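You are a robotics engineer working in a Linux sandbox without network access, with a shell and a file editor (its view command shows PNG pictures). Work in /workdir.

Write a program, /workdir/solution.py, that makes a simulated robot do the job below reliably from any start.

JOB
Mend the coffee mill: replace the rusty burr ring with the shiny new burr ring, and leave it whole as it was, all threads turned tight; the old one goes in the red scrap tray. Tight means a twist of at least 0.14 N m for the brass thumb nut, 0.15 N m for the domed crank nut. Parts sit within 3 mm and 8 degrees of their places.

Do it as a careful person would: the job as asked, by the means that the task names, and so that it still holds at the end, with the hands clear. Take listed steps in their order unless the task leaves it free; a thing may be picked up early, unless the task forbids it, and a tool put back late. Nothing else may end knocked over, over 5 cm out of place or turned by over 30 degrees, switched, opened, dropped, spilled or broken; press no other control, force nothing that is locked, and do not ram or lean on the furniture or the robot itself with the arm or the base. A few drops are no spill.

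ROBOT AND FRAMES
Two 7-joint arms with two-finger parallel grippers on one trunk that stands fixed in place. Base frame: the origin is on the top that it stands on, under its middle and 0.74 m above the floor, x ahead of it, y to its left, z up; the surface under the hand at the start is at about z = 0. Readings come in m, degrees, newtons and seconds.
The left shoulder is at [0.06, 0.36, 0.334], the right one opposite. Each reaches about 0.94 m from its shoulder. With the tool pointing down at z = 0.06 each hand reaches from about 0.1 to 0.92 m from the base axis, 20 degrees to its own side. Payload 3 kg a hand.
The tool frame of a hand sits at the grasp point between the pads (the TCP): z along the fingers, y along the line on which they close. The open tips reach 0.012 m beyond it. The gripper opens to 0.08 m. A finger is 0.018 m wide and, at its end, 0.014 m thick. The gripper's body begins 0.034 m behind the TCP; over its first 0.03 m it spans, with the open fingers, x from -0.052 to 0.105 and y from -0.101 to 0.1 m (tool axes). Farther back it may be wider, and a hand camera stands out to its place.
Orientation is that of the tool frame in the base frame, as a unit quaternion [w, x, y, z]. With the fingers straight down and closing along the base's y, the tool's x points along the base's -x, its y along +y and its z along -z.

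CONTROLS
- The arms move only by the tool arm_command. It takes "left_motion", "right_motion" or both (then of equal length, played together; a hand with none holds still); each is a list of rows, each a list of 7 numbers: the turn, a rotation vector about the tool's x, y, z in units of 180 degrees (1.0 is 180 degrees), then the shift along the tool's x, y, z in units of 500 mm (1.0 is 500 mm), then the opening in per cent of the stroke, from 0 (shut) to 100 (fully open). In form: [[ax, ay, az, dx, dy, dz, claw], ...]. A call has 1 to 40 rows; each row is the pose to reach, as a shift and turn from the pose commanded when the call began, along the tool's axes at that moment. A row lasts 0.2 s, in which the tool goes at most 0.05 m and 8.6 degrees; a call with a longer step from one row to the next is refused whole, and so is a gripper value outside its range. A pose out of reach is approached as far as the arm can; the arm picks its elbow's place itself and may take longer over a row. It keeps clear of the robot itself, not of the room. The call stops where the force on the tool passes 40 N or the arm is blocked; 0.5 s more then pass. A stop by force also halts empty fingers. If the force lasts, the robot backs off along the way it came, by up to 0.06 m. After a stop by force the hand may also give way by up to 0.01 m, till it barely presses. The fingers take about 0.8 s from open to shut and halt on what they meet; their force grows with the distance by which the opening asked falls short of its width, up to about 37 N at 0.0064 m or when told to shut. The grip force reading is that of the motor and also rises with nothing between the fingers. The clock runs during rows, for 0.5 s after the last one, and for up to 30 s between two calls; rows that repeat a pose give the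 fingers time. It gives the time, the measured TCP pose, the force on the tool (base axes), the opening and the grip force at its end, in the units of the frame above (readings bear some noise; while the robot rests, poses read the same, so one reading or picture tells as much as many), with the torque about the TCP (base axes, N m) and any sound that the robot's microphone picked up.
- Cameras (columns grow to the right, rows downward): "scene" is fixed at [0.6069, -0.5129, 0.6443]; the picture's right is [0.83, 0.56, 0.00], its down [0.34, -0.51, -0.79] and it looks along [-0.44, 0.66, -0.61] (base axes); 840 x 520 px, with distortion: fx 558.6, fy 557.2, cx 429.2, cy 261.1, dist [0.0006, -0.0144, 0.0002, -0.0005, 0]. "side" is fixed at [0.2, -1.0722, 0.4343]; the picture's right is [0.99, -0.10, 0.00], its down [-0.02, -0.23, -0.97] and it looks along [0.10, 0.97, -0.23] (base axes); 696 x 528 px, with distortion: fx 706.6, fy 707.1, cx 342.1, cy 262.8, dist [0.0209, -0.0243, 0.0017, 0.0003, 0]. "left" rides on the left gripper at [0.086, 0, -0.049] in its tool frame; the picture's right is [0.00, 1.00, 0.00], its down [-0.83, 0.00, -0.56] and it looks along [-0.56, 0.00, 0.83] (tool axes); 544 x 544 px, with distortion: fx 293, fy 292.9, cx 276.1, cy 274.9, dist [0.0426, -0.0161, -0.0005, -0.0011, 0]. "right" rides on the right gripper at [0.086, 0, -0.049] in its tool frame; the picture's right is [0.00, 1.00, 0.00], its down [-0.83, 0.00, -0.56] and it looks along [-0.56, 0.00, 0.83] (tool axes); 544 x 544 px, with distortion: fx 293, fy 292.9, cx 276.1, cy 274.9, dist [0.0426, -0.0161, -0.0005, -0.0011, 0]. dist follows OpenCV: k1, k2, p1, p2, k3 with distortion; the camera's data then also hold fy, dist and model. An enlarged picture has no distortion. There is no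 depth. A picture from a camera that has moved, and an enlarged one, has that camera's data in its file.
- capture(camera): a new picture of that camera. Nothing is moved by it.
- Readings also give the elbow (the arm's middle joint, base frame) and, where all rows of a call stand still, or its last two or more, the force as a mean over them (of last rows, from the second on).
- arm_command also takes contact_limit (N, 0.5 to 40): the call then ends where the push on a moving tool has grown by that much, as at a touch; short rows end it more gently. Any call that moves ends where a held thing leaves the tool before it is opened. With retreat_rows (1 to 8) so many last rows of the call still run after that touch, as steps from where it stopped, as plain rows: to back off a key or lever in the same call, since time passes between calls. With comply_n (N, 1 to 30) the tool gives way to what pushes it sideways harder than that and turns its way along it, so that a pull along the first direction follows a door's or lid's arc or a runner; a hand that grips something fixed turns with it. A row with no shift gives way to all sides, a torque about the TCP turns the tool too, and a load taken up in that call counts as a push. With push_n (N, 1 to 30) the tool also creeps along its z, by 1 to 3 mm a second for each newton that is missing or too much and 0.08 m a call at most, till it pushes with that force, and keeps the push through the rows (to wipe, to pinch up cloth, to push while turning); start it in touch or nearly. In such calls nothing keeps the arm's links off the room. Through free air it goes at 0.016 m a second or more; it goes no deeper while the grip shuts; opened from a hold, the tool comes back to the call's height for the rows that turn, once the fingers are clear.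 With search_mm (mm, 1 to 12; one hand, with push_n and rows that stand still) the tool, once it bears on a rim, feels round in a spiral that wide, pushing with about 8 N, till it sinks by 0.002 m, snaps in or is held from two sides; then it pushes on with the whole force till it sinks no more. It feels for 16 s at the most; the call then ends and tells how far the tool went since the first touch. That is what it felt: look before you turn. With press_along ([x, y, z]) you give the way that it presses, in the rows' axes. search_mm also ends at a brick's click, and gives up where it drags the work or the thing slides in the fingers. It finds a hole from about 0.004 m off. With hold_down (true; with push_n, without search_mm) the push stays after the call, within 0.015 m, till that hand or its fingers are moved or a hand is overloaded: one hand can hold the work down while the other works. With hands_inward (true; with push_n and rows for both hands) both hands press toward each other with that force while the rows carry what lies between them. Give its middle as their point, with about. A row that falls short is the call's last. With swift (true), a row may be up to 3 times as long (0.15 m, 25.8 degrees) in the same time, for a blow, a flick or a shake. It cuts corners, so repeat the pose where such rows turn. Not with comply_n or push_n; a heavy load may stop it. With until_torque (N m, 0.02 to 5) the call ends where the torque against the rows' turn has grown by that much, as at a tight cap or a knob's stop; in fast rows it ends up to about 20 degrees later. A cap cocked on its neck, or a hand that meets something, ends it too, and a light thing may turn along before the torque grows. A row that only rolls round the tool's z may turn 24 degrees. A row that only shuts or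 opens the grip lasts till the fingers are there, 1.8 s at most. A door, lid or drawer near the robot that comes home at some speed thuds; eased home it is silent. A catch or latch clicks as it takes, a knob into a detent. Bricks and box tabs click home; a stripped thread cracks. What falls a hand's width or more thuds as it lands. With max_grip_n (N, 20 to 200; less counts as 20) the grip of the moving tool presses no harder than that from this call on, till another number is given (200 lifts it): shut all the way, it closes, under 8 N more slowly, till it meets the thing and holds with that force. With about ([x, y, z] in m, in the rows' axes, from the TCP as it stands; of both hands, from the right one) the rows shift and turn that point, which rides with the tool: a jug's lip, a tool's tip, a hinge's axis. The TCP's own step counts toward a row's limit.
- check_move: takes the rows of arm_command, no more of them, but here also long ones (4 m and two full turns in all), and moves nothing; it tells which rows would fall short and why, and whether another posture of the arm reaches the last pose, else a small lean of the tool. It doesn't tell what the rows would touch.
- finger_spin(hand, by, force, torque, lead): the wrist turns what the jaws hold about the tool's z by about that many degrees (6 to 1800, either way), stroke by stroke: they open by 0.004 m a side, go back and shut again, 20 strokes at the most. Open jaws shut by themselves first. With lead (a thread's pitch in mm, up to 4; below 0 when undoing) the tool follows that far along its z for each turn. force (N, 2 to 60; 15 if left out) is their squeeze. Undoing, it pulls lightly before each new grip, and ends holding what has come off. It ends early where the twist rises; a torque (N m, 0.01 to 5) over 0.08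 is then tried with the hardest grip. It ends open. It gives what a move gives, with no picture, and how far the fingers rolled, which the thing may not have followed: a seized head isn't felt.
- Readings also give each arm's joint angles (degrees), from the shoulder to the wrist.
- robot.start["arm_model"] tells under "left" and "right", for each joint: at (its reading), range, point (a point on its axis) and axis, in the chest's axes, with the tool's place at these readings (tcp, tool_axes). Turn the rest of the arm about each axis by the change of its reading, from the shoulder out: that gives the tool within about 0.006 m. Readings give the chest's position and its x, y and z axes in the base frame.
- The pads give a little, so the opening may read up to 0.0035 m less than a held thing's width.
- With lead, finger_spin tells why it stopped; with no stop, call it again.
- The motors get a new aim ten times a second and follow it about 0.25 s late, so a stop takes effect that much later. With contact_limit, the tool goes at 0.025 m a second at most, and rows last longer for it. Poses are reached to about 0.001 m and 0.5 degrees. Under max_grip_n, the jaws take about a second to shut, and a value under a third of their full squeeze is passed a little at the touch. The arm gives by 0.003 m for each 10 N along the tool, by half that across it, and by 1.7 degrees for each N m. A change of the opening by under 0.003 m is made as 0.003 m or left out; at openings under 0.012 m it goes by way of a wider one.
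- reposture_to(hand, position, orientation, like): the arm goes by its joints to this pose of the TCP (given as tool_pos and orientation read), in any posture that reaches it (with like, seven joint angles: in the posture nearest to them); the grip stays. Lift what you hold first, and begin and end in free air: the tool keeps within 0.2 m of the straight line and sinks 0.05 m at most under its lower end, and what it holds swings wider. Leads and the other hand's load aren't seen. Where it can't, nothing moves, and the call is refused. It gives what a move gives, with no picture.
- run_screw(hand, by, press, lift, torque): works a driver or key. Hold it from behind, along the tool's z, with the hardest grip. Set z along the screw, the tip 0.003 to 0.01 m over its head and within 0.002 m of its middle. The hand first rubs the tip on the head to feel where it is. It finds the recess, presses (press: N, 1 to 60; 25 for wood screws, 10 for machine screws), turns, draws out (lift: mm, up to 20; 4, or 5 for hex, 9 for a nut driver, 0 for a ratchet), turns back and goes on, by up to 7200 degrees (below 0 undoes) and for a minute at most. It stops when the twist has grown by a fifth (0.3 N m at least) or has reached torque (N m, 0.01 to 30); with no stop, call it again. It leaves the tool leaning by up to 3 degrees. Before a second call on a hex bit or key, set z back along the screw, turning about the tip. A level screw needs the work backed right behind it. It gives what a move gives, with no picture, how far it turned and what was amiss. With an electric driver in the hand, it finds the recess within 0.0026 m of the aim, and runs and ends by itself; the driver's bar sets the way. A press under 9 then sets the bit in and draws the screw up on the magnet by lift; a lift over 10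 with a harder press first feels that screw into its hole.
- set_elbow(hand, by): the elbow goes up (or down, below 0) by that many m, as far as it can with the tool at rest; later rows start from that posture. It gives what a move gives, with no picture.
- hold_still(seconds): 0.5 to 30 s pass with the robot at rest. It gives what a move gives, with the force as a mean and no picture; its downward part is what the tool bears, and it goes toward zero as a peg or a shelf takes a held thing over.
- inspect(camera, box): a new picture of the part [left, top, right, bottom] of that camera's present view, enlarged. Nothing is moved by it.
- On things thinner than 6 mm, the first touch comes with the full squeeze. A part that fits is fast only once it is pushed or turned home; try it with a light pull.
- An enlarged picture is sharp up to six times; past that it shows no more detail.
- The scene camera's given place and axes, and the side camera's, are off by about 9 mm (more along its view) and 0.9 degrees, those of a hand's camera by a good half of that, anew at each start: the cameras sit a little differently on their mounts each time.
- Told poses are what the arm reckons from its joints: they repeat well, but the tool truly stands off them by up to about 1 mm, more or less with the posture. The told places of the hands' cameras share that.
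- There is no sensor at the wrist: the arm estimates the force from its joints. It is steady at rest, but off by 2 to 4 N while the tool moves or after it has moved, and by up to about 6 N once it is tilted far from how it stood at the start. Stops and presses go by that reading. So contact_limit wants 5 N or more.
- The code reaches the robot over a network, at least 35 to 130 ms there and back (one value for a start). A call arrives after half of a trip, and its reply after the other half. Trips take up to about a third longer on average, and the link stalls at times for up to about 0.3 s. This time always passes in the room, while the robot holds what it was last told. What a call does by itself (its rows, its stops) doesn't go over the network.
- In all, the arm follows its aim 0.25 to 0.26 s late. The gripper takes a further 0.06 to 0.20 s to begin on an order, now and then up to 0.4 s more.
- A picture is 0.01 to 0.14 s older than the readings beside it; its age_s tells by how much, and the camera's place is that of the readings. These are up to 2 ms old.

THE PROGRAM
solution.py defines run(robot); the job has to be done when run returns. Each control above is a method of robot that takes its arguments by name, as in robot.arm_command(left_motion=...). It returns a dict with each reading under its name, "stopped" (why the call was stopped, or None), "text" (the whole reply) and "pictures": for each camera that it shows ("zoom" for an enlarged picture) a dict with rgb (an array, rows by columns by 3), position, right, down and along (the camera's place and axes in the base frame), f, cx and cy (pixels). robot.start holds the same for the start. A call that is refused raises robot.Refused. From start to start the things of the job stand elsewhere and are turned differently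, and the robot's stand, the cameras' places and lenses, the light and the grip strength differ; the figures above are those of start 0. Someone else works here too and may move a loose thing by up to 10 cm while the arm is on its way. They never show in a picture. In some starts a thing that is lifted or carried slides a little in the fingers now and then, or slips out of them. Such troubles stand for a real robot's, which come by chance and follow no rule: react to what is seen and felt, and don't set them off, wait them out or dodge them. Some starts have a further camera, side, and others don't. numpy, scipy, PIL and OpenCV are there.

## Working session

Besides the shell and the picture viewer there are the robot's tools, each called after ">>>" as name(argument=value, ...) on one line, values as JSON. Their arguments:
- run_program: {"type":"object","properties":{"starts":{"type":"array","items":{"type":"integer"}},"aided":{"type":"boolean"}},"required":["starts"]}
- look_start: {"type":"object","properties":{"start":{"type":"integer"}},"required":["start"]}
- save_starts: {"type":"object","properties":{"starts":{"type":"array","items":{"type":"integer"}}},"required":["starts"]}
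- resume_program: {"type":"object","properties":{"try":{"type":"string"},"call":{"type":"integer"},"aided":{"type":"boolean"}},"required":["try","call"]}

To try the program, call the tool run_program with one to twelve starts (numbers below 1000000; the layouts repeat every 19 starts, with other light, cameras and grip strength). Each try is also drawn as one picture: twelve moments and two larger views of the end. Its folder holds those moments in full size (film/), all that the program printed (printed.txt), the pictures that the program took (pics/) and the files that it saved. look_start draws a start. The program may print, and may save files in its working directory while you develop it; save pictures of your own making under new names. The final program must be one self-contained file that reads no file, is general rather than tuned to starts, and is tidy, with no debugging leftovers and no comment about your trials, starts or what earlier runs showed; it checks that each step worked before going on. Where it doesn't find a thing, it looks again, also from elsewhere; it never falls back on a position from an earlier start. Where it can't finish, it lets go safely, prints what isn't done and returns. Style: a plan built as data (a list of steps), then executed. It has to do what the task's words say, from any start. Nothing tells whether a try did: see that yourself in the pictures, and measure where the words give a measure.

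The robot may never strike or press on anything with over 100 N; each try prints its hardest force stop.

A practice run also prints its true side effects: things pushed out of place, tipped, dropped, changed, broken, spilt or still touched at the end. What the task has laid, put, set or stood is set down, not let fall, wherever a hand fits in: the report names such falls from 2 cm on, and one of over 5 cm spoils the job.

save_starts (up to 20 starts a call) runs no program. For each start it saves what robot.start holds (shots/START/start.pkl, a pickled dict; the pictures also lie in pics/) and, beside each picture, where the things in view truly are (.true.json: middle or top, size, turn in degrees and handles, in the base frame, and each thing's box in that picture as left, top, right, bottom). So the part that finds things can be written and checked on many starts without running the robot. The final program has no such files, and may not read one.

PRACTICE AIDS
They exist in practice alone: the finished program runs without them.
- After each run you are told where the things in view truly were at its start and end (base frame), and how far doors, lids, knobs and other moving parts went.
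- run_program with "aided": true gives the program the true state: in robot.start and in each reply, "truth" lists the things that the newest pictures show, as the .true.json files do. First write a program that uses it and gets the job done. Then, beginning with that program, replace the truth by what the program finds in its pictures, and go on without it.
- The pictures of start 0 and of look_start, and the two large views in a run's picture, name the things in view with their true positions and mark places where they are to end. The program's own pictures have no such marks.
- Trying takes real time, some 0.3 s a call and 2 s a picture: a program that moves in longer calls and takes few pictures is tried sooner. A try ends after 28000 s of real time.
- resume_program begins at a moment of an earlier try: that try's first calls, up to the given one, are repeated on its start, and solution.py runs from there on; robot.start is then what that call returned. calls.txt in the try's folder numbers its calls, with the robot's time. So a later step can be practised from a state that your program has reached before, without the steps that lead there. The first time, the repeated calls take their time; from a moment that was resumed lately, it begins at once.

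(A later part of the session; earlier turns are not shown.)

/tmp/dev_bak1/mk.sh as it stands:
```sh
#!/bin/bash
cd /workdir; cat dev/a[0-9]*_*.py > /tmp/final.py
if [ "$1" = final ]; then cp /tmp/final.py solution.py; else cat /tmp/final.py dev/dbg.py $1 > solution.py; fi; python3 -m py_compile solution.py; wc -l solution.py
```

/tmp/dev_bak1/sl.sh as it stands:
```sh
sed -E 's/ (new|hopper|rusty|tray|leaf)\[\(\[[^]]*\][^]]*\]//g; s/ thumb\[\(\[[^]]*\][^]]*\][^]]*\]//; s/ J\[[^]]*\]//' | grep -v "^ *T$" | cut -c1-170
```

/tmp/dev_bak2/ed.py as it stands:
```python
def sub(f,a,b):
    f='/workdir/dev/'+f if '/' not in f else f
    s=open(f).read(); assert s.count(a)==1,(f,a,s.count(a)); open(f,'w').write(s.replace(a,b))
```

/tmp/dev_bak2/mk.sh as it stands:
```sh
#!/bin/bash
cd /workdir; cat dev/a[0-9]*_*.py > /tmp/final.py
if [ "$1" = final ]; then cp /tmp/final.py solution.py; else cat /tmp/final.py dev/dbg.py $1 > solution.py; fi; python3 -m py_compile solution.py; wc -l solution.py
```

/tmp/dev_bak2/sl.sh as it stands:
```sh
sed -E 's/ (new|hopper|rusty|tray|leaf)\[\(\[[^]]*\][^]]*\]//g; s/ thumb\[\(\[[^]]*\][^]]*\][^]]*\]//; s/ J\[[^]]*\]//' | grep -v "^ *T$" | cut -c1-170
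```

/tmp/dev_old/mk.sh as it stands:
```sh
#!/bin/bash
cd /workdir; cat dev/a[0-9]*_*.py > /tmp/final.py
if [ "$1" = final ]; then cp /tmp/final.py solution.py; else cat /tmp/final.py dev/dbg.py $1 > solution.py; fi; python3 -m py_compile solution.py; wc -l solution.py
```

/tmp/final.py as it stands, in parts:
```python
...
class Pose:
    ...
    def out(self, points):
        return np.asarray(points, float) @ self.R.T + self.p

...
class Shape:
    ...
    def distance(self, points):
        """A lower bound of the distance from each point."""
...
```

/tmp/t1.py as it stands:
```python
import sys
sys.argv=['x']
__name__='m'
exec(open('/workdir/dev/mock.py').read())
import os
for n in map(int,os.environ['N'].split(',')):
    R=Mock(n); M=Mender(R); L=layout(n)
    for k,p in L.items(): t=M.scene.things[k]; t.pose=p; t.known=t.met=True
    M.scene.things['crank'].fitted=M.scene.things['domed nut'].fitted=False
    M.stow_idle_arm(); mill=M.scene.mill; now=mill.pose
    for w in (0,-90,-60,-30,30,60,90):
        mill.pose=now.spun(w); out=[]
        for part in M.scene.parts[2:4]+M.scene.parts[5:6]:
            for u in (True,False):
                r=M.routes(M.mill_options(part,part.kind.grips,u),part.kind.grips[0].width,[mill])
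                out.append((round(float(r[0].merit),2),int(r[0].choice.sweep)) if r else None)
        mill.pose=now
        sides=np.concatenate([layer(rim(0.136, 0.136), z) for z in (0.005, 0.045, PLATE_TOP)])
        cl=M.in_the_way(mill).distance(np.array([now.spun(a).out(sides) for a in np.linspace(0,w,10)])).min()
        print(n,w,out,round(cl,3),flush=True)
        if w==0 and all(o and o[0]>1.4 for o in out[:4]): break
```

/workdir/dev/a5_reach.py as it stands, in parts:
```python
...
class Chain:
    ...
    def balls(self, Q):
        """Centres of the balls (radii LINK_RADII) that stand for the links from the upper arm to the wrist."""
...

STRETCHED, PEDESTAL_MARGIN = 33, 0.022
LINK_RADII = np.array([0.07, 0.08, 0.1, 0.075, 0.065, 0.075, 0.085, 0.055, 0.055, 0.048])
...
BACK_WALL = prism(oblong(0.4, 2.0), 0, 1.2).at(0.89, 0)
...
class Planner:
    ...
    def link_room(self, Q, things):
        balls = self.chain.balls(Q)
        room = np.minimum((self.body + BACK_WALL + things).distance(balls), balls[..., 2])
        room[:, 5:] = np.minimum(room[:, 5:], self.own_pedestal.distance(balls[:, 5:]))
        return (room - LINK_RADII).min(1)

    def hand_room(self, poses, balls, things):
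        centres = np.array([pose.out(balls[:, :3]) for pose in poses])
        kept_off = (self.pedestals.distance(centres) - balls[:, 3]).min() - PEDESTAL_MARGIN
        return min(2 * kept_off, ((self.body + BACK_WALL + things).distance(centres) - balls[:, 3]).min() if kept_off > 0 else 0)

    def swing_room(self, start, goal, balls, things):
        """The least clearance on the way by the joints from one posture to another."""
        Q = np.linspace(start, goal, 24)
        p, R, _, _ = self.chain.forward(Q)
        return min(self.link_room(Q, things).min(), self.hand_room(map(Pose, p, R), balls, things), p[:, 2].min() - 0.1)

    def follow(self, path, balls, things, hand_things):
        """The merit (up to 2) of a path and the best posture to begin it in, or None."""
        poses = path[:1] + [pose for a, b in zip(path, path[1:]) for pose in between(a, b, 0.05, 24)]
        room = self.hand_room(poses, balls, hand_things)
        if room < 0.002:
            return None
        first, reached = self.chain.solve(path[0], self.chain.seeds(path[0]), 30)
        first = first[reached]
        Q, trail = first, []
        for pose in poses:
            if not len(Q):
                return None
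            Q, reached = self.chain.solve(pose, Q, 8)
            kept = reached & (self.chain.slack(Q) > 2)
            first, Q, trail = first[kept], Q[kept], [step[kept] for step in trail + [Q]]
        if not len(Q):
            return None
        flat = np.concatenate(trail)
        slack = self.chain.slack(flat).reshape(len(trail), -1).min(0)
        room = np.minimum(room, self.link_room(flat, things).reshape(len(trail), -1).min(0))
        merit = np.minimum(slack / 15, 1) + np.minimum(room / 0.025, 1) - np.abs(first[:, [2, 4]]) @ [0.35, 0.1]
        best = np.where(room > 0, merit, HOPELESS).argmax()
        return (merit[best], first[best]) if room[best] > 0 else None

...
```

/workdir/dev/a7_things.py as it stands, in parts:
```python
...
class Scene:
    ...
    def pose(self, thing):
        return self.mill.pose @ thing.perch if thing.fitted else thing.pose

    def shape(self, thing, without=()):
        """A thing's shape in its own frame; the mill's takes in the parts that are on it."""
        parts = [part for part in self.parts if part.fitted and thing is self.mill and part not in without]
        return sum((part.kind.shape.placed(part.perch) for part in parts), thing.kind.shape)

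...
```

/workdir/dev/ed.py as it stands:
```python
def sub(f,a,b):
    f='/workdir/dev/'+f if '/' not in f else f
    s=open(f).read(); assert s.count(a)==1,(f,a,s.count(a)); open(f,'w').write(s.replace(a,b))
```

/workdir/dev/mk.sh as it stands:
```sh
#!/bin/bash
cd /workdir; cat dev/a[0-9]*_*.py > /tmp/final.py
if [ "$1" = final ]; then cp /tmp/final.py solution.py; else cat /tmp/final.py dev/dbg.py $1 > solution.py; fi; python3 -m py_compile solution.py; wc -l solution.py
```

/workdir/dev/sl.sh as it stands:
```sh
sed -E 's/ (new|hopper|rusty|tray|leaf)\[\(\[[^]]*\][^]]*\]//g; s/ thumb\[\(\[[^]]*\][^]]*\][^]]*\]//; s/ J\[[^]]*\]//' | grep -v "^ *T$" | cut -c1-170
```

```bash
cd /workdir; cat > /tmp/p3.py <<'EOF'
exec(open('/workdir/dev/ed.py').read())
sub('a5_reach.py','''    def hand_room(self, poses, balls, things):
        centres = np.array([pose.out(balls[:, :3]) for pose in poses])
        kept_off = (self.pedestals.distance(centres) - balls[:, 3]).min() - PEDESTAL_MARGIN
        return min(2 * kept_off, ((self.body + BACK_WALL + things).distance(centres) - balls[:, 3]).min() if kept_off > 0 else 0)
''','''    def hand_room(self, poses, balls, things):
        """The hand's least clearance from the arms' pedestals and from all else."""
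        centres = np.array([pose.out(balls[:, :3]) for pose in poses])
        return [(shape.distance(centres) - balls[:, 3]).min() for shape in (self.pedestals, self.body + BACK_WALL + things)]
''')
sub('a5_reach.py','''        return min(self.link_room(Q, things).min(), self.hand_room(map(Pose, p, R), balls, things), p[:, 2].min() - 0.1)
''','''        kept_off, room = self.hand_room(map(Pose, p, R), balls, things)
        return min(self.link_room(Q, things).min(), kept_off - 0.02, room, p[:, 2].min() - 0.1)
''')
sub('a5_reach.py','''        room = self.hand_room(poses, balls, hand_things)
        if room < 0.002:
''','''        kept_off, room = self.hand_room(poses, balls, hand_things)
        if room < 0.002 or kept_off < 0.012:
''')
sub('a5_reach.py','''        best = np.where(room > 0''','''        merit -= max(PEDESTAL_MARGIN - kept_off, 0) / 0.013
        best = np.where(room > 0''')
sub('a5_reach.py','STRETCHED, PEDESTAL_MARGIN = 33, 0.022','STRETCHED, PEDESTAL_MARGIN = 33, 0.036')
EOF
python3 /tmp/p3.py; (python3 dev/mock.py 6 v 2>&1 | grep -i "ring\|sim" > /tmp/m1.txt & N=12,15,5,11 python3 /tmp/t1.py > /tmp/m2.txt; wait); cat /tmp/m1.txt /tmp/m2.txt | cut -c1-200
```

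```text
     r scrap rusty burr ring 1.97 [0.272 0.172 0.26 ] -85 [ 74.  37.   0.  76. -16. 110. -20.]
     r scrap rusty burr ring 1.97 [ 0.335 -0.077  0.46 ] -170 [ 41. -17.  -1. 117.  11. 100.  30.]
     r scrap rusty burr ring 1.2 [ 0.282 -0.087  0.031] 180 [ 37.  -6.  -0. 138.  25.  87.  27.]
       ease new burr ring 2 -1.23
       ease new burr ring 2 -1.21
       ease new burr ring 3 -0.43
     l fit new burr ring 1.39 [0.272 0.172 0.29 ] -112 [ 42. -49.  -0. 167.  -0.  62. -30.]
     l fit new burr ring -0.43 [0.055 0.216 0.26 ] 93 [ 89. -38.   1. 165.   2.  98.   1.]
     l fit new burr ring 1.37 [ 0.424 -0.134  0.027] -90 [ 54.   8.  -1. 127.  77.  26.  76.]
       ease new burr ring 2 1.4
     r fit new burr ring 1.4 [ 0.424 -0.134  0.26 ] -90 [ 48.   4.  -3. 126. -30.  86. -33.]
     r fit new burr ring 1.94 [0.271 0.178 0.106] -85 [ 74.  37.   0.  76. -16. 110. -20.]
     r check rusty burr ring 1.97 [ 0.335 -0.077  0.46 ] -170 [ 41. -17.  -1. 117.  11. 100.  30.]
     r check rusty burr ring 1.97 [ 0.335 -0.077  0.46 ] -170 [ 41. -17.  -1. 117.  11. 100.  30.]
6 sim 1038s cpu 22s pics 115 swings 39 left 3 [(-0.43, 'l fit new burr ring'), (1.2, 'r scrap rusty burr ring'), (1.37, 'l fit new burr ring')] (0.028, 0.028, 'fit new burr ring') [(0, 1.97), (0, 1.97
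12 0 [(2.0, 95), (1.99, -95), (0.24, 47), (0.26, -47), (1.7, 0), (1.7, 0)] 0.029
12 -90 [(1.99, 95), (1.99, -95), (1.99, 95), (1.99, -95), (1.87, 0), (1.87, 0)] 0.025
12 -60 [(1.98, 95), (1.99, -95), (1.56, 95), (1.58, -95), (1.91, 0), (1.91, 0)] 0.029
12 -30 [(1.99, 95), (1.98, -95), (0.51, 23), (0.5, -23), (1.96, 0), (1.96, 0)] 0.029
12 30 [(1.99, 95), (1.99, -95), (0.73, 47), (0.73, -47), (1.83, 0), (1.83, 0)] 0.024
12 60 [(2.0, 95), (1.97, -95), (0.52, 23), (0.51, -23), (1.85, 0), (1.85, 0)] 0.024
12 90 [(1.99, 95), (1.99, -95), (1.99, 95), (1.99, -95), (1.87, 0), (1.87, 0)] 0.025
15 0 [(1.99, 95), (1.87, -95), (0.24, 47), (0.23, -47), (1.45, 0), (1.45, 0)] 0.035
15 -90 [(-0.04, 23), (-0.02, -23), (1.98, 95), (1.94, -95), (1.85, 0), (1.85, 0)] 0.014
15 -60 [(1.97, 95), (1.99, -95), (1.97, 95), (1.99, -95), (1.88, 0), (1.88, 0)] 0.014
15 -30 [(1.75, 71), (1.98, -95), (0.11, 23), (0.1, -23), (1.92, 0), (1.92, 0)] 0.035
15 30 [(1.99, 95), (1.97, -95), None, None, (1.46, 0), (1.46, 0)] 0.014
15 60 [(1.87, 95), (1.85, -95), (-0.39, 23), (-0.38, -23), (1.84, 0), (1.84, 0)] 0.014
15 90 [(1.98, 95), (1.94, -95), (-0.04, 23), (-0.02, -23), (1.85, 0), (1.85, 0)] 0.014
5 0 [(1.99, 95), (2.0, -95), (0.82, 71), (0.63, -71), (1.87, 0), (1.87, 0)] 0.026
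5 -90 [(2.0, 95), (1.99, -95), (2.0, 95), (1.99, -95), (1.43, 0), (1.43, 0)] 0.001
5 -60 [(1.99, 95), (2.0, -95), (1.94, 95), (1.84, -95), (1.46, 0), (1.46, 0)] 0.001
5 -30 [(1.98, 95), (1.97, -95), (1.17, 95), (1.01, -95), (1.52, 0), (1.52, 0)] 0.024
5 30 [(1.98, 95), (1.99, -95), (1.11, 47), (1.09, -47), (1.9, 0), (1.9, 0)] 0.001
5 60 [(1.99, 95), (1.98, -95), (1.43, 95), (1.42, -95), (1.94, 0), (1.94, 0)] 0.002
5 90 [(2.0, 95), (1.99, -95), (2.0, 95), (1.99, -95), (1.43, 0), (1.43, 0)] 0.001
11 0 [(1.99, 95), (1.98, -95), (1.27, 95), (1.25, -95), (1.43, 0), (1.43, 0)] 0.025
11 -90 [(-0.28, 47), (-0.3, -47), (1.98, 95), (2.0, -95), (1.87, 0), (1.87, 0)] 0.022
11 -60 [(0.5, 23), (0.5, -23), (1.99, 95), (2.0, -95), (1.9, 0), (1.9, 0)] 0.022
11 -30 [(1.11, 95), (1.1, -95), None, None, (1.43, 0), (1.43, 0)] 0.022
11 30 [(1.98, 95), (2.0, -95), (0.28, 23), (0.28, -23), (1.87, 0), (1.87, 0)] 0.025
11 60 [(1.99, 95), (1.98, -95), (-0.81, 23), (-0.78, -23), (1.85, 0), (1.85, 0)] 0.025
11 90 [(1.98, 95), (2.0, -95), (-0.28, 47), (-0.3, -47), (1.87, 0), (1.87, 0)] 0.022
```

```bash
cd /workdir; ls -d runs/*_start6 runs/*_start25 runs/*_start44 runs/*_start63 2>/dev/null; for r in runs/*_start6; do echo $r; grep -n -A28 "STEP refit new" $r/log.txt | bash dev/sl.sh | head -50; done | tail -90; ls shots/6/pics
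```

```text
runs/029_start6
runs/042_start6
runs/029_start6
runs/042_start6
356:STEP refit new burr ring call 235 t516.0
357-  use  left
358-    #236 t520.0 Rarm5 p[0.282, -0.0871, 0.26] F[-0.2, -0.2, -3.6] Tz0.27 w0.0496 g0.0  
359-    #237 t521.6 Rarm4 p[0.2819, -0.086, 0.4006] F[0.7, -0.9, -3.6] Tz0.05 w0.0496 g0.1  
360-    #238 t523.4 Rrep0 p[0.5305, -0.3602, 0.5364] F[-0.9, 0.3, -0.4] Tz0.06 w0.0496 g0.0  
361-    #239 t527.3 Rrep0 p[-0.1908, -0.9924, 0.576] F[0.5, -0.7, -1.7] Tz0.1 w0.0496 g0.1  
362-    #240 t532.0 Lrep0 p[0.53, 0.3596, 0.5359] F[0.2, 0.4, 0.6] Tz0.04 w0.0799 g0.0  
363-  calibrate  
364-  travel  merit 1.38 to (0.2719,0.1744,0.2900|108.8,180.0) end (0.2719,0.1744,0.2900|-111.2,180.0) q[ 41. -49.  -0. 167.  -0.  62. -30.]
365-    #241 t535.5 Lrep0 p[0.2715, 0.1741, 0.2902] F[0.7, 0.6, 0.2] Tz0.3 w0.0799 g0.0  
366-    #242 t536.4 Larm1 p[0.2717, 0.1741, 0.2904] F[0.7, 0.6, 0.1] Tz0.3 w0.0799 g0.0  
367-    #244 t537.5 Larm2 p[0.2717, 0.1741, 0.2904] F[0.7, 0.5, 0.1] Tz0.3 w0.0799 g0.1  
368-    #246 t539.0 Larm4 p[0.2721, 0.1742, 0.2899] F[1.3, 0.0, 0.8] Tz0.22 w0.0799 g0.1  
369-    #248 t540.5 Larm4 p[0.2717, 0.1742, 0.2896] F[0.4, -1.4, 0.5] Tz0.1 w0.0799 g0.0  
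370-  =calibrate  (0.2719,0.1744,0.0000|-84.0,0.0) [ 0.1  7.5 -5.2][ 0.8 -0.2 -0.2] ([245, 247, 249], 0.86)
371-  pick_up new burr ring 
372-  travel  merit 0.59 to (0.0553,0.2178,0.2600|92.6,135.0) end (0.0553,0.2178,0.2600|92.6,135.0) q[ 90. -38.  -1. 165.   1.  98.   2.]
373-    #250 t547.4 Lrep0 p[0.0553, 0.2178, 0.2598] F[1.2, -1.2, -0.3] Tz0.3 w0.0799 g0.1  
374-    #251 t548.2 Larm1 p[0.0554, 0.2177, 0.2598] F[1.1, -1.2, -0.3] Tz0.29 w0.0799 g0.0  
375-    #253 t549.5 Larm1 p[0.0553, 0.2177, 0.2598] F[1.1, -1.2, -0.3] Tz0.3 w0.0541 g0.1  
376-    #254 t551.3 Larm6 p[0.0557, 0.2173, 0.084] F[2.6, -1.4, -0.4] Tz0.49 w0.0541 g0.0  
377-  =best_match new burr ring (0.0552,0.2213,0.0000|93.0,0.0) ([255], 0.82) was (0.0550,0.2238,0.0000|92.6,0.0)
378-    #256 t552.3 Larm1 p[0.0551, 0.2154, 0.084] F[2.2, -0.9, 0.0] Tz0.5 w0.0541 g0.0  
379-    #257 t553.1 Larm1 p[0.0552, 0.2153, 0.084] F[2.2, -1.0, 0.0] Tz0.5 w0.0541 g0.0  
380-    #258 t556.3 Larm13 p[0.0553, 0.2153, 0.0241] F[1.6, -1.0, 0.6] Tz0.42 w0.0541 g0.1  
381-    #259 t557.5 Larm1 p[0.0554, 0.2153, 0.0241] F[1.1, -0.9, 1.1] Tz0.45 w0.0357 g39.7  
382-  =check_load  new burr ring fresh inside [-0.   0.   0.1][0. 0. 0.] seen [-1.3 -0.1 -0.4][-0.1  0.8  0.1] ([260], 0.7)
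383-    #261 t559.3 Larm3 p[0.0554, 0.2158, 0.0538] F[2.6, -1.9, -3.8] Tz0.35 w0.0357 g39.4  
384-        T
000_left.json
000_left.png
000_left.true.json
000_right.json
000_right.png
000_right.true.json
000_scene.json
000_scene.png
000_scene.true.json
000_side.json
000_side.png
000_side.true.json
```

```bash
cd /workdir; bash dev/mk.sh; cp -r dev /tmp/dev_bak3
```

```text
1952 solution.py
```

>>> run_program(starts=[60,50,53,5,6], aided=true)

```text
start 60: the program ran to its end; ended at 2213 s after 1257 calls; force stops 0; side effects: cm crank on the floor; picture: runs/046_start60/film.png
truly, at the start (base frame, m): coffee mill box middle [0.275, 0.17, 0.087], turned -64.0 degrees; grounds drawer middle [0.26, 0.163, 0.031], turned -64.0 degrees; shiny new burr ring middle [0.262, -0.001, 0.011], turned 11.0 degrees; copper hopper middle [0.275, 0.17, 0.118], turned -19.0 degrees; mill crank middle [0.292, 0.134, 0.166], turned -64.0 degrees; brass thumb nut middle [0.339, 0.148, 0.103], turned -64.0 degrees; brass thumb nut middle [0.211, 0.193, 0.103], turned -64.0 degrees; domed crank nut middle [0.275, 0.17, 0.171], turned -64.0 degrees; scrap top [0.176, -0.197, 0.004], turned -63.0 degrees; leaflet middle [0.49, 0.045, 0.133], turned -92.0 degrees
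truly, at the end (base frame, m): coffee mill box middle [0.276, 0.171, 0.087], turned -61.0 degrees; grounds drawer middle [0.263, 0.164, 0.031], turned -61.0 degrees; shiny new burr ring middle [0.275, 0.171, 0.093], turned 120.0 degrees; copper hopper middle [0.276, 0.171, 0.118], turned -15.0 degrees; mill crank middle [0.665, -0.569, -0.731], turned -167.0 degrees; brass thumb nut middle [0.341, 0.152, 0.103], turned -62.0 degrees; brass thumb nut middle [0.21, 0.189, 0.103], turned -105.0 degrees; domed crank nut middle [0.1, 0.148, 0.01], turned -66.0 degrees; rusty burr ring middle [0.177, -0.195, 0.015], turned 60.0 degrees; scrap top [0.176, -0.197, 0.004], turned -63.0 degrees
take off the first thumb nut: the first thumb nut is not held as it was
fit the new burr ring: the right arm was stopped: stopped in row 1 (right hand): the held thing left the tool; the commanded pose is now the measured one
screw on the first thumb nut: the first thumb nut has moved
screw on the first thumb nut: the first thumb nut has moved
fit the crank: the right arm was stopped: stopped in row 5 (right hand): the held thing left the tool; the commanded pose is now the measured one
fit the crank: the crank was not found
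fit the crank: the crank was not found
fit the crank: the crank was not found
fit the crank: the crank was not found
fit the crank: the crank was not found
fit the crank: the crank was not found
fit the crank: the crank was not found
Not done: fit the crank; screw on the domed nut; turn back the crank; tighten the domed nut; square up the crank; check on the rusty burr ring

start 50: the program ran to its end; ended at 1612 s after 828 calls; force stops 0; side effects: none; picture: runs/046_start50/film.png
truly, at the start (base frame, m): coffee mill box middle [0.178, 0.181, 0.087], turned -112.0 degrees; grounds drawer middle [0.163, 0.187, 0.031], turned -112.0 degrees; shiny new burr ring middle [0.316, -0.047, 0.011], turned -126.0 degrees; copper hopper middle [0.178, 0.181, 0.118], turned -67.0 degrees; mill crank middle [0.162, 0.143, 0.166], turned -112.0 degrees; brass thumb nut middle [0.204, 0.118, 0.103], turned -112.0 degrees; brass thumb nut middle [0.151, 0.243, 0.103], turned -112.0 degrees; domed crank nut middle [0.178, 0.181, 0.171], turned -112.0 degrees; rusty burr ring middle [0.178, 0.181, 0.093], turned -112.0 degrees; scrap top [0.062, -0.169, 0.004], turned 40.0 degrees; leaflet middle [0.517, -0.034, 0.133], turned -79.0 degrees
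truly, at the end (base frame, m): coffee mill box middle [0.178, 0.181, 0.087], turned -92.0 degrees; grounds drawer middle [0.157, 0.181, 0.031], turned -92.0 degrees; shiny new burr ring middle [0.177, 0.181, 0.093], turned 89.0 degrees; copper hopper middle [0.177, 0.181, 0.118], turned -46.0 degrees; mill crank middle [0.176, 0.14, 0.165], turned -92.0 degrees; brass thumb nut middle [0.224, 0.131, 0.103], turned 18.0 degrees; brass thumb nut middle [0.131, 0.23, 0.103], turned 46.0 degrees; domed crank nut middle [0.178, 0.181, 0.17], turned 142.0 degrees; rusty burr ring middle [0.061, -0.17, 0.015], turned 60.0 degrees; scrap top [0.062, -0.169, 0.004], turned 40.0 degrees
take off the first thumb nut: the right arm was stopped: stopped in row 14 (right hand): the force on the tool changed by as much as was asked; the commanded pose now lies on the row's line, as far along as the tool got
take off the second thumb nut: the right arm was stopped: stopped in row 14 (right hand): the force on the tool changed by as much as was asked; the commanded pose now lies on the row's line, as far along as the tool got
screw on the second thumb nut: the right arm was stopped: out of reach
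fit the crank: the right arm was stopped: stopped in row 5 (right hand): the held thing left the tool; the commanded pose is now the measured one
fit the crank: the crank does not go home
The mill is mended.

start 53: the program ran to its end; ended at 1739 s after 847 calls; force stops 0; side effects: none; picture: runs/046_start53/film.png
truly, at the start (base frame, m): coffee mill box middle [0.164, 0.184, 0.087], turned -132.0 degrees; shiny new burr ring middle [0.434, 0.063, 0.011], turned 36.0 degrees; copper hopper middle [0.164, 0.184, 0.118], turned -87.0 degrees; mill crank middle [0.137, 0.154, 0.166], turned -132.0 degrees; brass thumb nut middle [0.168, 0.116, 0.103], turned -132.0 degrees; brass thumb nut middle [0.16, 0.252, 0.103], turned -132.0 degrees; domed crank nut middle [0.164, 0.184, 0.171], turned -132.0 degrees; rusty burr ring middle [0.164, 0.184, 0.093], turned -132.0 degrees; scrap top [0.208, -0.179, 0.004], turned 84.0 degrees; leaflet middle [0.601, -0.009, 0.133], turned -86.0 degrees
truly, at the end (base frame, m): coffee mill box middle [0.165, 0.178, 0.087], turned -152.0 degrees; grounds drawer middle [0.158, 0.191, 0.031], turned -151.0 degrees; shiny new burr ring middle [0.166, 0.178, 0.093], turned -152.0 degrees; copper hopper middle [0.166, 0.178, 0.118], turned 74.0 degrees; mill crank middle [0.13, 0.158, 0.166], turned -152.0 degrees; brass thumb nut middle [0.146, 0.112, 0.103], turned -20.0 degrees; brass thumb nut middle [0.185, 0.243, 0.103], turned -44.0 degrees; domed crank nut middle [0.165, 0.178, 0.17], turned 10.0 degrees; rusty burr ring middle [0.207, -0.178, 0.015], turned -180.0 degrees; scrap top [0.208, -0.179, 0.004], turned 84.0 degrees
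take off the second thumb nut: the hand finds no way there
take off the second thumb nut: the right arm was stopped: stopped in row 12 (right hand): the force on the tool changed by as much as was asked; the commanded pose now lies on the row's line, as far along as the tool got
fit the hopper: the hopper does not go home
fit the crank: the coffee mill is not where it was
fit the crank: the coffee mill is not where it was
fit the crank: the coffee mill is not where it was
fit the crank: the coffee mill is not where it was
fit the crank: the coffee mill has moved
The mill is mended.

start 5: the program ran to its end; ended at 1369 s after 626 calls; force stops 0; side effects: none; picture: runs/046_start5/film.png
truly, at the start (base frame, m): coffee mill box middle [0.13, 0.101, 0.087], turned -24.0 degrees; grounds drawer middle [0.122, 0.081, 0.031], turned -23.0 degrees; shiny new burr ring middle [0.306, 0.22, 0.011], turned -110.0 degrees; copper hopper middle [0.129, 0.102, 0.118], turned 21.0 degrees; mill crank middle [0.167, 0.087, 0.166], turned -21.0 degrees; brass thumb nut middle [0.193, 0.126, 0.103], turned -23.0 degrees; brass thumb nut middle [0.066, 0.076, 0.103], turned -23.0 degrees; domed crank nut middle [0.13, 0.101, 0.171], turned -23.0 degrees; rusty burr ring middle [0.129, 0.101, 0.093], turned -23.0 degrees; scrap top [0.32, 0.031, 0.004], turned -3.0 degrees; leaflet middle [0.6, 0.319, 0.133], turned -102.0 degrees; red scrap tray middle [0.32, 0.031, 0.011], turned -3.0 degrees
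truly, at the end (base frame, m): coffee mill box middle [0.128, 0.101, 0.087], turned -28.0 degrees; grounds drawer middle [0.118, 0.082, 0.031], turned -28.0 degrees; shiny new burr ring middle [0.128, 0.1, 0.093], turned 152.0 degrees; copper hopper middle [0.129, 0.101, 0.118], turned 17.0 degrees; mill crank middle [0.164, 0.081, 0.165], turned -29.0 degrees; brass thumb nut middle [0.193, 0.12, 0.103], turned 42.0 degrees; brass thumb nut middle [0.063, 0.081, 0.103], turned -128.0 degrees; domed crank nut middle [0.128, 0.101, 0.17], turned -89.0 degrees; rusty burr ring middle [0.317, 0.029, 0.015], turned 90.0 degrees; scrap top [0.32, 0.031, 0.004], turned -3.0 degrees
fit the crank: the right arm was stopped: stopped in row 1 (right hand): the held thing left the tool; the commanded pose is now the measured one
The mill is mended.

start 6: the program ran to its end; ended at 1508 s after 748 calls; force stops 0; side effects: none; picture: runs/046_start6/film.png
truly, at the start (base frame, m): coffee mill box middle [0.272, 0.172, 0.087], turned -85.0 degrees; grounds drawer middle [0.256, 0.17, 0.031], turned -85.0 degrees; shiny new burr ring middle [0.055, 0.222, 0.011], turned -87.0 degrees; copper hopper middle [0.272, 0.172, 0.118], turned -40.0 degrees; mill crank middle [0.276, 0.131, 0.166], turned -85.0 degrees; brass thumb nut middle [0.324, 0.128, 0.103], turned -85.0 degrees; brass thumb nut middle [0.22, 0.216, 0.103], turned -85.0 degrees; domed crank nut middle [0.272, 0.172, 0.171], turned -85.0 degrees; scrap top [0.276, -0.087, 0.004], turned -102.0 degrees; leaflet middle [0.596, 0.172, 0.133], turned -93.0 degrees
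truly, at the end (base frame, m): coffee mill box middle [0.26, 0.18, 0.087], turned -90.0 degrees; grounds drawer middle [0.245, 0.18, 0.031], turned -90.0 degrees; shiny new burr ring middle [0.261, 0.18, 0.093], turned 91.0 degrees; copper hopper middle [0.261, 0.18, 0.118], turned -44.0 degrees; mill crank middle [0.26, 0.139, 0.165], turned -89.0 degrees; brass thumb nut middle [0.309, 0.132, 0.103], turned -169.0 degrees; brass thumb nut middle [0.212, 0.228, 0.103], turned -147.0 degrees; domed crank nut middle [0.26, 0.18, 0.17], turned 162.0 degrees; rusty burr ring middle [0.276, -0.087, 0.015], turned -180.0 degrees; scrap top [0.276, -0.087, 0.004], turned -102.0 degrees
fit the new burr ring: the fingers missed the new burr ring
screw on the second thumb nut: the right arm was stopped: stopped in row 15 (right hand): the held thing left the tool; the commanded pose is now the measured one
The mill is mended.
```

```bash
cd /workdir; grep -n -A48 -m1 "STEP refit crank" runs/046_start60/log.txt | bash dev/sl.sh; grep -n "STEP\|=best_match crank" runs/046_start60/log.txt | head -40
```

```text
785:STEP refit crank call 529 t1109.8
786-  =ease_of_taking crank 6 grips 1.68 0
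787-  pick_up crank 
788-  travel  merit 1.68 to (0.5678,-0.4676,0.2600|-105.7,180.0) end (0.5678,-0.4676,0.2600|-165.7,180.0) q[-14.   0.   2. 130.  -0.  50. -86.]
789-    #530 t1112.9 Rarm3 p[0.2773, 0.1714, 0.3804] F[-1.2, 0.4, 0.8] Tz-0.02 w0.03 g0.0  
790-    #531 t1116.0 Rrep0 p[0.5674, -0.4682, 0.3802] F[0.6, 1.7, 0.1] Tz0.01 w0.03 g0.1  
791-    #532 t1117.2 Rarm3 p[0.5676, -0.4677, 0.2606] F[-1.0, 0.2, 0.4] Tz0.19 w0.03 g0.1  
792-    #534 t1118.2 Rarm1 p[0.5675, -0.4676, 0.2604] F[-1.1, 0.1, 0.0] Tz0.19 w0.037 g0.0  
793-    #535 t1120.0 Rarm6 p[0.5675, -0.4671, 0.074] F[-1.4, 0.8, 1.2] Tz0.09 w0.037 g0.1  
794-    #537 t1121.5 Rarm4 p[0.5676, -0.4674, 0.0743] F[-1.0, 0.3, 0.7] Tz0.08 w0.037 g0.1  
795-  =best_match crank (0.5676,-0.4676,0.0000|-150.9,0.0) ([536, 538], 0.44) was (0.5678,-0.4676,0.0000|-150.7,0.0)
796-  =best_match crank (0.5676,-0.4676,0.0000|-150.9,0.0) ([536, 538], 0.44) was (0.5678,-0.4676,0.0000|-150.7,0.0)
797-  =locate crank at [ 0.533 -0.487  0.019] (0.5676,-0.4676,0.0000|-150.9,0.0) mid [ 0.5322 -0.4873  0.019 ] ([536, 538], np.float64(0.62)) 2s
798-    #539 t1126.2 Rarm1 p[0.5676, -0.4674, 0.0744] F[-0.9, 0.3, 0.6] Tz0.08 w0.037 g0.0  
799-    #540 t1126.9 Rarm1 p[0.5676, -0.4674, 0.0743] F[-0.9, 0.3, 0.5] Tz0.09 w0.037 g0.1  
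800-    #541 t1130.1 Rarm13 p[0.5673, -0.4676, 0.0142] F[0.4, 0.1, 1.9] Tz-0.02 w0.037 g0.0  
801-    #542 t1131.1 Rarm1 p[0.5673, -0.4676, 0.0141] F[0.5, -0.1, 2.2] Tz-0.02 w0.0197 g37.9  
802-  =check_load  crank fresh inside [-0.2 -0.   0.1][-0. -0.  0.] seen [-0.2 -0.1 -0.3][-0.1 -0.2  0.1] ([543], 0.65)
803-    #544 t1134.0 Rarm3 p[0.5674, -0.468, 0.0441] F[-1.4, 1.0, -2.1] Tz-0.16 w0.0197 g38.0  
804-        T crank[([0.532, -0.487, 0.048], -152.0, 0)]
805-  insert crank 
806-  travel  merit 1.79 to (0.2767,0.1705,0.2600|-14.7,180.0) end (0.2767,0.1705,0.1610|-74.7,180.0) q[ 64.   9.   3. 119.  -1.  53. -97.]
807-    #545 t1134.8 Rarm1 p[0.5674, -0.4678, 0.0736] F[-0.5, 1.3, -0.4] Tz-0.04 w0.0197 g37.9  
808-        T crank[([0.532, -0.487, 0.078], -152.0, 0)]
809-    #546 t1136.4 Rarm5 p[0.5669, -0.468, 0.2606] F[-0.2, -0.3, -0.6] Tz-0.03 w0.0197 g37.9  
810-        T crank[([0.531, -0.487, 0.265], -152.0, 0)]
811-    #547 t1137.8 Rarm5 p[0.5671, -0.4669, 0.429] F[-0.5, 0.4, 0.6] Tz-0.01 w0.0 g29.3 stopped in row 5 (right hand): the held thing left the tool; the commanded pose 
812-        T crank[([0.69, -0.567, 0.009], 6.0, 134)]
813-PRINT fit the crank: the right arm was stopped: stopped in row 5 (right hand): the held thing left the tool; the commanded pose is now the measured one
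814-  recover  
815-    #548 t1138.6 Rarm1 p[0.5671, -0.4669, 0.4291] F[-0.6, 1.1, -0.8] Tz0.04 w0.0 g29.4  
816-        T crank[([0.687, -0.572, -0.687], -47.0, 79)]
817-    #549 t1140.4 Rarm6 p[0.5669, -0.4672, 0.4492] F[-0.2, 0.8, -1.7] Tz-0.05 w0.0 g29.4  
818-        T crank[([0.665, -0.569, -0.731], -167.0, 164)]
819-STEP refit crank call 549 t1140.4
820-  find crank 
821-  hunt crank 
822-  travel  merit 2.00 to (0.4119,-0.4866,0.2600|180.0,180.0) end (0.5319,-0.6066,0.2600|-90.0,180.0) q[-20. -25.   0. 156.   0.  49. -20.]
823-    #550 t1143.0 Rrep0 p[0.4115, -0.4868, 0.26] F[0.3, 0.8, 0.5] Tz0.07 w0.0 g29.5  
824-    #551 t1143.8 Rarm1 p[0.4118, -0.4868, 0.2602] F[0.3, 0.8, 0.5] Tz0.08 w0.0 g29.5  
825-    #553 t1145.4 Rarm1 p[0.4118, -0.4868, 0.2601] F[0.4, 0.8, 0.6] Tz0.08 w0.0797 g0.1  
826-    #554 t1146.4 Rarm2 p[0.4118, -0.4868, 0.2601] F[0.3, 0.8, 0.6] Tz0.08 w0.0797 g0.1  
827-    #556 t1149.7 Rarm13 p[0.5319, -0.6067, 0.2603] F[-2.3, 1.9, 0.6] Tz0.0 w0.0797 g0.1  
828-  =locate crank at [ 0.532 -0.487  0.   ] (0.4650,-0.5752,0.0132|0.8,89.6) mid [ 0.5052 -0.5556  0.0135] ([555, 557], np.float64(0.1)) 4s
829-  travel  merit 1.72 to (0.5525,-0.4302,0.4600|-110.0,158.0) end (0.5525,-0.4302,0.4600|-110.0,158.0) q[ -1.  -8.   1. 109. -21.  87. -67.]
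830-    #558 t1155.6 Rarm5 p[0.5314, -0.6063, 0.4407] F[-0.7, 0.9, -1.2] Tz0.23 w0.0797 g0.0  
831-    #559 t1157.5 Rrep0 p[0.5521, -0.4297, 0.4601] F[-0.4, -1.1, 0.5] Tz0.17 w0.0797 g0.2  
832-    #560 t1158.3 Rarm1 p[0.5521, -0.4301, 0.4599] F[-0.5, -1.1, 0.5] Tz0.17 w0.0797 g0.1  
833-    #562 t1159.1 Rarm1 p[0.5521, -0.4301, 0.4599] F[-0.6, -1.2, 0.5] Tz0.18 w0.0797 g0.2  
1:STEP survey  call 0 t0
51:STEP lay_aside domed nut call 39 t44.7
111:STEP lay_aside crank call 75 t145.5
152:  =best_match crank (0.5678,-0.4676,0.0000|-150.7,0.0) ([103], 0.66) was (0.5674,-0.4681,0.0000|-149.8,0.0)
153:STEP lay_aside first thumb nut call 103 t182.5
229:STEP lay_aside first thumb nut call 153 t319.6
240:STEP lay_aside second thumb nut call 161 t329.4
305:STEP lay_aside hopper call 199 t461.0
347:STEP scrap rusty burr ring call 228 t503.3
397:STEP refit new burr ring call 262 t546.2
433:STEP refit new burr ring call 287 t579.2
491:STEP refit hopper call 327 t651.1
546:STEP refit first thumb nut call 365 t711.5
577:STEP refit first thumb nut call 387 t741.2
608:STEP refit first thumb nut call 409 t777.4
696:STEP refit second thumb nut call 468 t944.5
784:STEP turn_back  call 529 t1109.8
785:STEP refit crank call 529 t1109.8
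795:  =best_match crank (0.5676,-0.4676,0.0000|-150.9,0.0) ([536, 538], 0.44) was (0.5678,-0.4676,0.0000|-150.7,0.0)
796:  =best_match crank (0.5676,-0.4676,0.0000|-150.9,0.0) ([536, 538], 0.44) was (0.5678,-0.4676,0.0000|-150.7,0.0)
819:STEP refit crank call 549 t1140.4
913:STEP refit crank call 650 t1291.2
1007:STEP refit crank call 751 t1444.3
1101:STEP refit crank call 852 t1602.9
1195:STEP refit crank call 953 t1753.2
1289:STEP refit crank call 1054 t1907.3
1383:STEP refit crank call 1155 t2064.9
```

View /workdir/runs/046_start60/film.png

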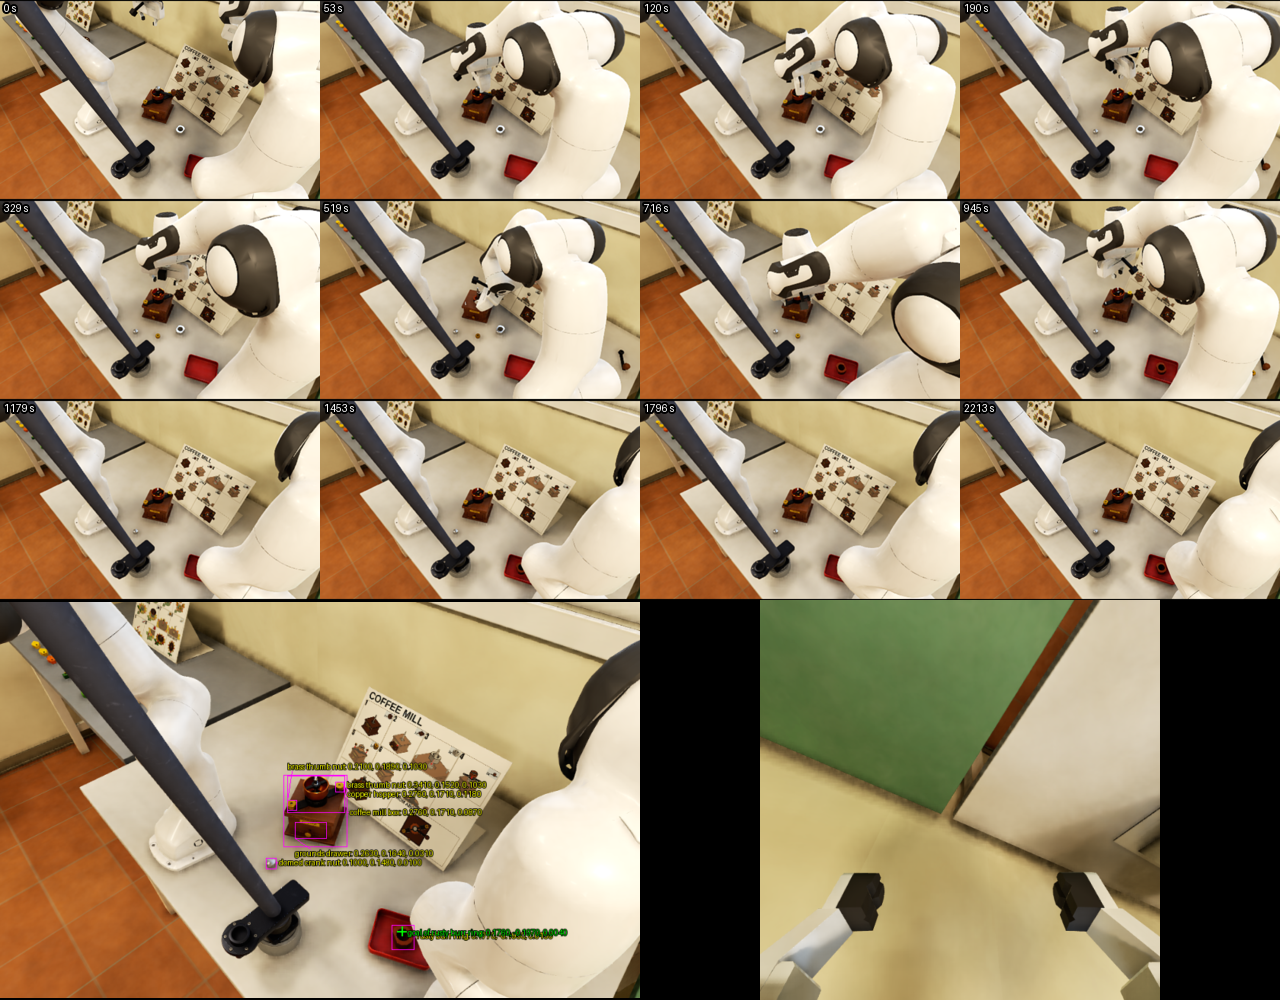

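```bash
cd /workdir; for r in runs/0[2-4]*; do [ -f $r/log.txt ] && grep -H -A7 "held thing left\|not held as it was" $r/log.txt | grep -v "PRINT.*left the tool" | grep "held thing left\|not held\| T " | sed -E 's/ J\[[^]]*\]//; s/ F\[[^]]*\]//; s/; the commanded.*//; s/log.txt//; s/ (tray|leaf)\[\(\[[^]]*\][^]]*\]//g' | cut -c6-210; done
```

```text
021_start3/:STOP  t643.2 p[0.2118 0.1927 0.1133] err[0. 0. 0.] [0. 0. 0.] T[-0.05 -0.15 -0.02] w0.0185 stopped in row 5 (right hand): the held thing left the tool
030_start9/:    #875 t1386.2 arm6 p[0.3967, -0.032, 0.1932] Tz0.04 w0.0 stopped in row 5 (right hand): the held thing left the tool
030_start9/-        T crank[([0.46, -0.063, 0.011], -87.0, 88)]
030_start9/-        T crank[([0.459, -0.063, 0.011], -87.0, 90)]
031_start7/:    #78 t103.1 arm6 p[0.4212, 0.1674, 0.1179] Tz0.16 w0.0 stopped in row 3 (right hand): the held thing left the tool
031_start7/-        T box[([0.343, 0.156, 0.087], -22.0, 0)] hopper[([0.343, 0.156, 0.118], 23.0, 0)] crank[([0.378, 0.136, 0.166], -29.0, 0)] thumb[([0.405, 0.182, 0.103], 18.0, 0), ([0.28, 0.129, 0.103],
031_start7/-        T box[([0.353, 0.144, 0.094], -20.0, 8)] hopper[([0.357, 0.143, 0.125], 25.0, 8)] crank[([0.4, 0.127, 0.167], -20.0, 8)] thumb[([0.416, 0.173, 0.104], 65.0, 8), ([0.293, 0.115, 0.117], 
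031_start7/-        T box[([0.35, 0.156, 0.088], -34.0, 1)] hopper[([0.35, 0.156, 0.119], 11.0, 1)] crank[([0.384, 0.133, 0.167], -36.0, 1)] thumb[([0.417, 0.169, 0.103], 19.0, 1), ([0.284, 0.143, 0.105], 
031_start7/:    #101 t150.2 arm6 p[0.4245, 0.1631, 0.1178] Tz0.03 w0.0 stopped in row 6 (right hand): the held thing left the tool
031_start7/-        T box[([0.353, 0.153, 0.087], -20.0, 0)] hopper[([0.353, 0.153, 0.118], 25.0, 0)] crank[([0.389, 0.134, 0.166], -28.0, 0)] thumb[([0.415, 0.182, 0.103], -26.0, 0), ([0.292, 0.125, 0.103
031_start7/-        T crank[([0.388, 0.132, 0.166], -31.0, 0)]
031_start7/-        T box[([0.363, 0.123, 0.087], 6.0, 0)] new[([0.288, 0.035, 0.011], 155.0, 0)] hopper[([0.363, 0.123, 0.118], 51.0, 0)] crank[([0.403, 0.121, 0.165], -3.0, 0)] thumb[([0.405, 0.177, 0.10
031_start7/:    #109 t166.5 arm6 p[0.4254, 0.1627, 0.1177] Tz0.05 w0.0 stopped in row 5 (right hand): the held thing left the tool
031_start7/-        T box[([0.351, 0.141, 0.087], -14.0, 0)] hopper[([0.351, 0.141, 0.118], 31.0, 0)] crank[([0.389, 0.126, 0.166], -22.0, 0)] thumb[([0.409, 0.176, 0.103], -26.0, 0), ([0.293, 0.105, 0.103
031_start7/-        T box[([0.362, 0.127, 0.095], -7.0, 9)] hopper[([0.367, 0.126, 0.126], 38.0, 9)] crank[([0.414, 0.12, 0.166], -7.0, 10)] thumb[([0.418, 0.168, 0.104], -19.0, 9), ([0.311, 0.085, 0.118],
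031_start7/-        T box[([0.361, 0.136, 0.087], -18.0, 0)] hopper[([0.361, 0.136, 0.118], 27.0, 0)] crank[([0.399, 0.123, 0.165], -19.0, 1)] thumb[([0.421, 0.167, 0.103], -38.0, 0), ([0.3, 0.105, 0.103],
043_start49/:    #346 t692.4 Rarm3 p[0.2913, 0.0401, 0.0436] Tz0.13 w0.0 g32.8 stopped in row 3 (right hand): the held thing left the tool
043_start49/-        T thumb[([0.277, 0.031, 0.011], 114.0, 90), ([0.256, 0.124, 0.008], 143.0, 0)]
043_start50/:    #537 t1366.2 Rarm8 p[0.1491, 0.2531, 0.1126] Tz-0.11 w0.0 g26.3 stopped in row 8 (right hand): the held thing left the tool
043_start50/-        T box[([0.161, 0.206, 0.087], -118.0, 0)] new[([0.161, 0.206, 0.093], 63.0, 0)] hopper[([0.161, 0.206, 0.118], -73.0, 0)] thumb[([0.181, 0.141, 0.103], 96.0, 0), ([0.141, 0.271, 0.103]
043_start50/-        T thumb[([0.181, 0.141, 0.103], 96.0, 0), ([0.142, 0.271, 0.103], -104.0, 0)]
043_start60/:    #169 t422.8 Rarm9 p[0.2113, 0.1893, 0.168] Tz-0.1 w0.0 g28.5 stopped in row 5 (right hand): the held thing left the tool
043_start60/-        T thumb[([0.16, 0.052, 0.008], 108.0, 0), ([0.188, 0.12, 0.012], 105.0, 63)]
043_start60/-        T thumb[([0.16, 0.052, 0.008], 108.0, 0), ([0.203, 0.103, 0.011], 40.0, 90)]
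043_start60/:    #261 t537.2 Rarm1 p[0.2676, -0.0053, 0.084] Tz-0.03 w0.0211 g0.0 stopped in row 1 (right hand): the held thing left the tool
043_start60/-        T new[([0.264, -0.002, 0.011], 7.0, 0)]
043_start60/:    #336 t626.1 Rarm1 p[0.4852, -0.3325, 0.115] Tz0.1 w0.0405 g0.2 stopped in row 1 (right hand): the held thing left the tool
043_start60/-        T hopper[([0.487, -0.331, 0.028], 30.0, 0)]
043_start67/:    #252 t569.2 Rarm5 p[0.2003, -0.0297, 0.2474] Tz-0.26 w0.0 g33.0 stopped in row 5 (right hand): the held thing left the tool
043_start67/-        T new[([0.194, -0.027, 0.011], 159.0, 0)]
045_start53/:    #136 t311.2 Rarm9 p[0.3038, 0.0518, 0.0311] Tz-0.06 w0.0 g28.2 stopped in row 9 (right hand): the held thing left the tool
045_start53/-        T thumb[([0.304, 0.051, 0.008], 134.0, 0), ([0.159, 0.25, 0.103], -131.0, 0)]
045_start53/:PRINT take off the first thumb nut: the first thumb nut is not held as it was
045_start60/:    #915 t1636.5 Rarm3 p[0.2815, -0.08, 0.0457] Tz0.24 w0.0 g29.5 stopped in row 3 (right hand): the held thing left the tool
045_start60/-        T new[([0.282, -0.08, 0.011], 60.0, 0)]
045_start67/:    #201 t490.6 Rarm9 p[0.4847, -0.3679, 0.0724] Tz0.18 w0.0374 g0.0 stopped in row 9 (right hand): the held thing left the tool
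045_start67/-        T hopper[([0.485, -0.368, 0.028], -31.0, 0)]
045_start67/:PRINT take off the hopper: the hopper is not held as it was
046_start5/:    #443 t1040.6 Rarm5 p[0.4493, -0.3393, 0.0836] Tz-0.09 w0.0 g34.2 stopped in row 1 (right hand): the held thing left the tool
046_start5/-        T crank[([0.463, -0.339, 0.019], 32.0, 0)]
046_start50/:    #578 t1176.4 Rarm5 p[0.38, 0.2698, 0.2374] Tz-0.16 w0.0 g26.8 stopped in row 5 (right hand): the held thing left the tool
046_start50/-        T crank[([0.383, 0.253, 0.019], 55.0, 0)]
046_start6/:    #525 t1121.9 Rarm15 p[0.2272, 0.2165, 0.114] Tz0.13 w0.0 g27.9 stopped in row 15 (right hand): the held thing left the tool
046_start6/-        T box[([0.26, 0.179, 0.087], -89.0, 0)] new[([0.259, 0.18, 0.093], 91.0, 0)] hopper[([0.26, 0.18, 0.118], -44.0, 0)] thumb[([0.309, 0.132, 0.103], -169.0, 0), ([0.211, 0.227, 0.103], -1
046_start60/:    #139 t305.5 Rarm11 p[0.1598, 0.0524, 0.0309] Tz-0.04 w0.0 g29.8 stopped in row 1 (right hand): the held thing left the tool
046_start60/:PRINT take off the first thumb nut: the first thumb nut is not held as it was
046_start60/:    #276 t564.9 Rarm1 p[0.2672, -0.005, 0.0621] Tz-0.01 w0.0 g0.1 stopped in row 1 (right hand): the held thing left the tool
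046_start60/:    #547 t1137.8 Rarm5 p[0.5671, -0.4669, 0.429] Tz-0.01 w0.0 g29.3 stopped in row 5 (right hand): the held thing left the tool
046_start60/-        T crank[([0.69, -0.567, 0.009], 6.0, 134)]
046_start60/-        T crank[([0.687, -0.572, -0.687], -47.0, 79)]
046_start60/-        T crank[([0.665, -0.569, -0.731], -167.0, 164)]
```

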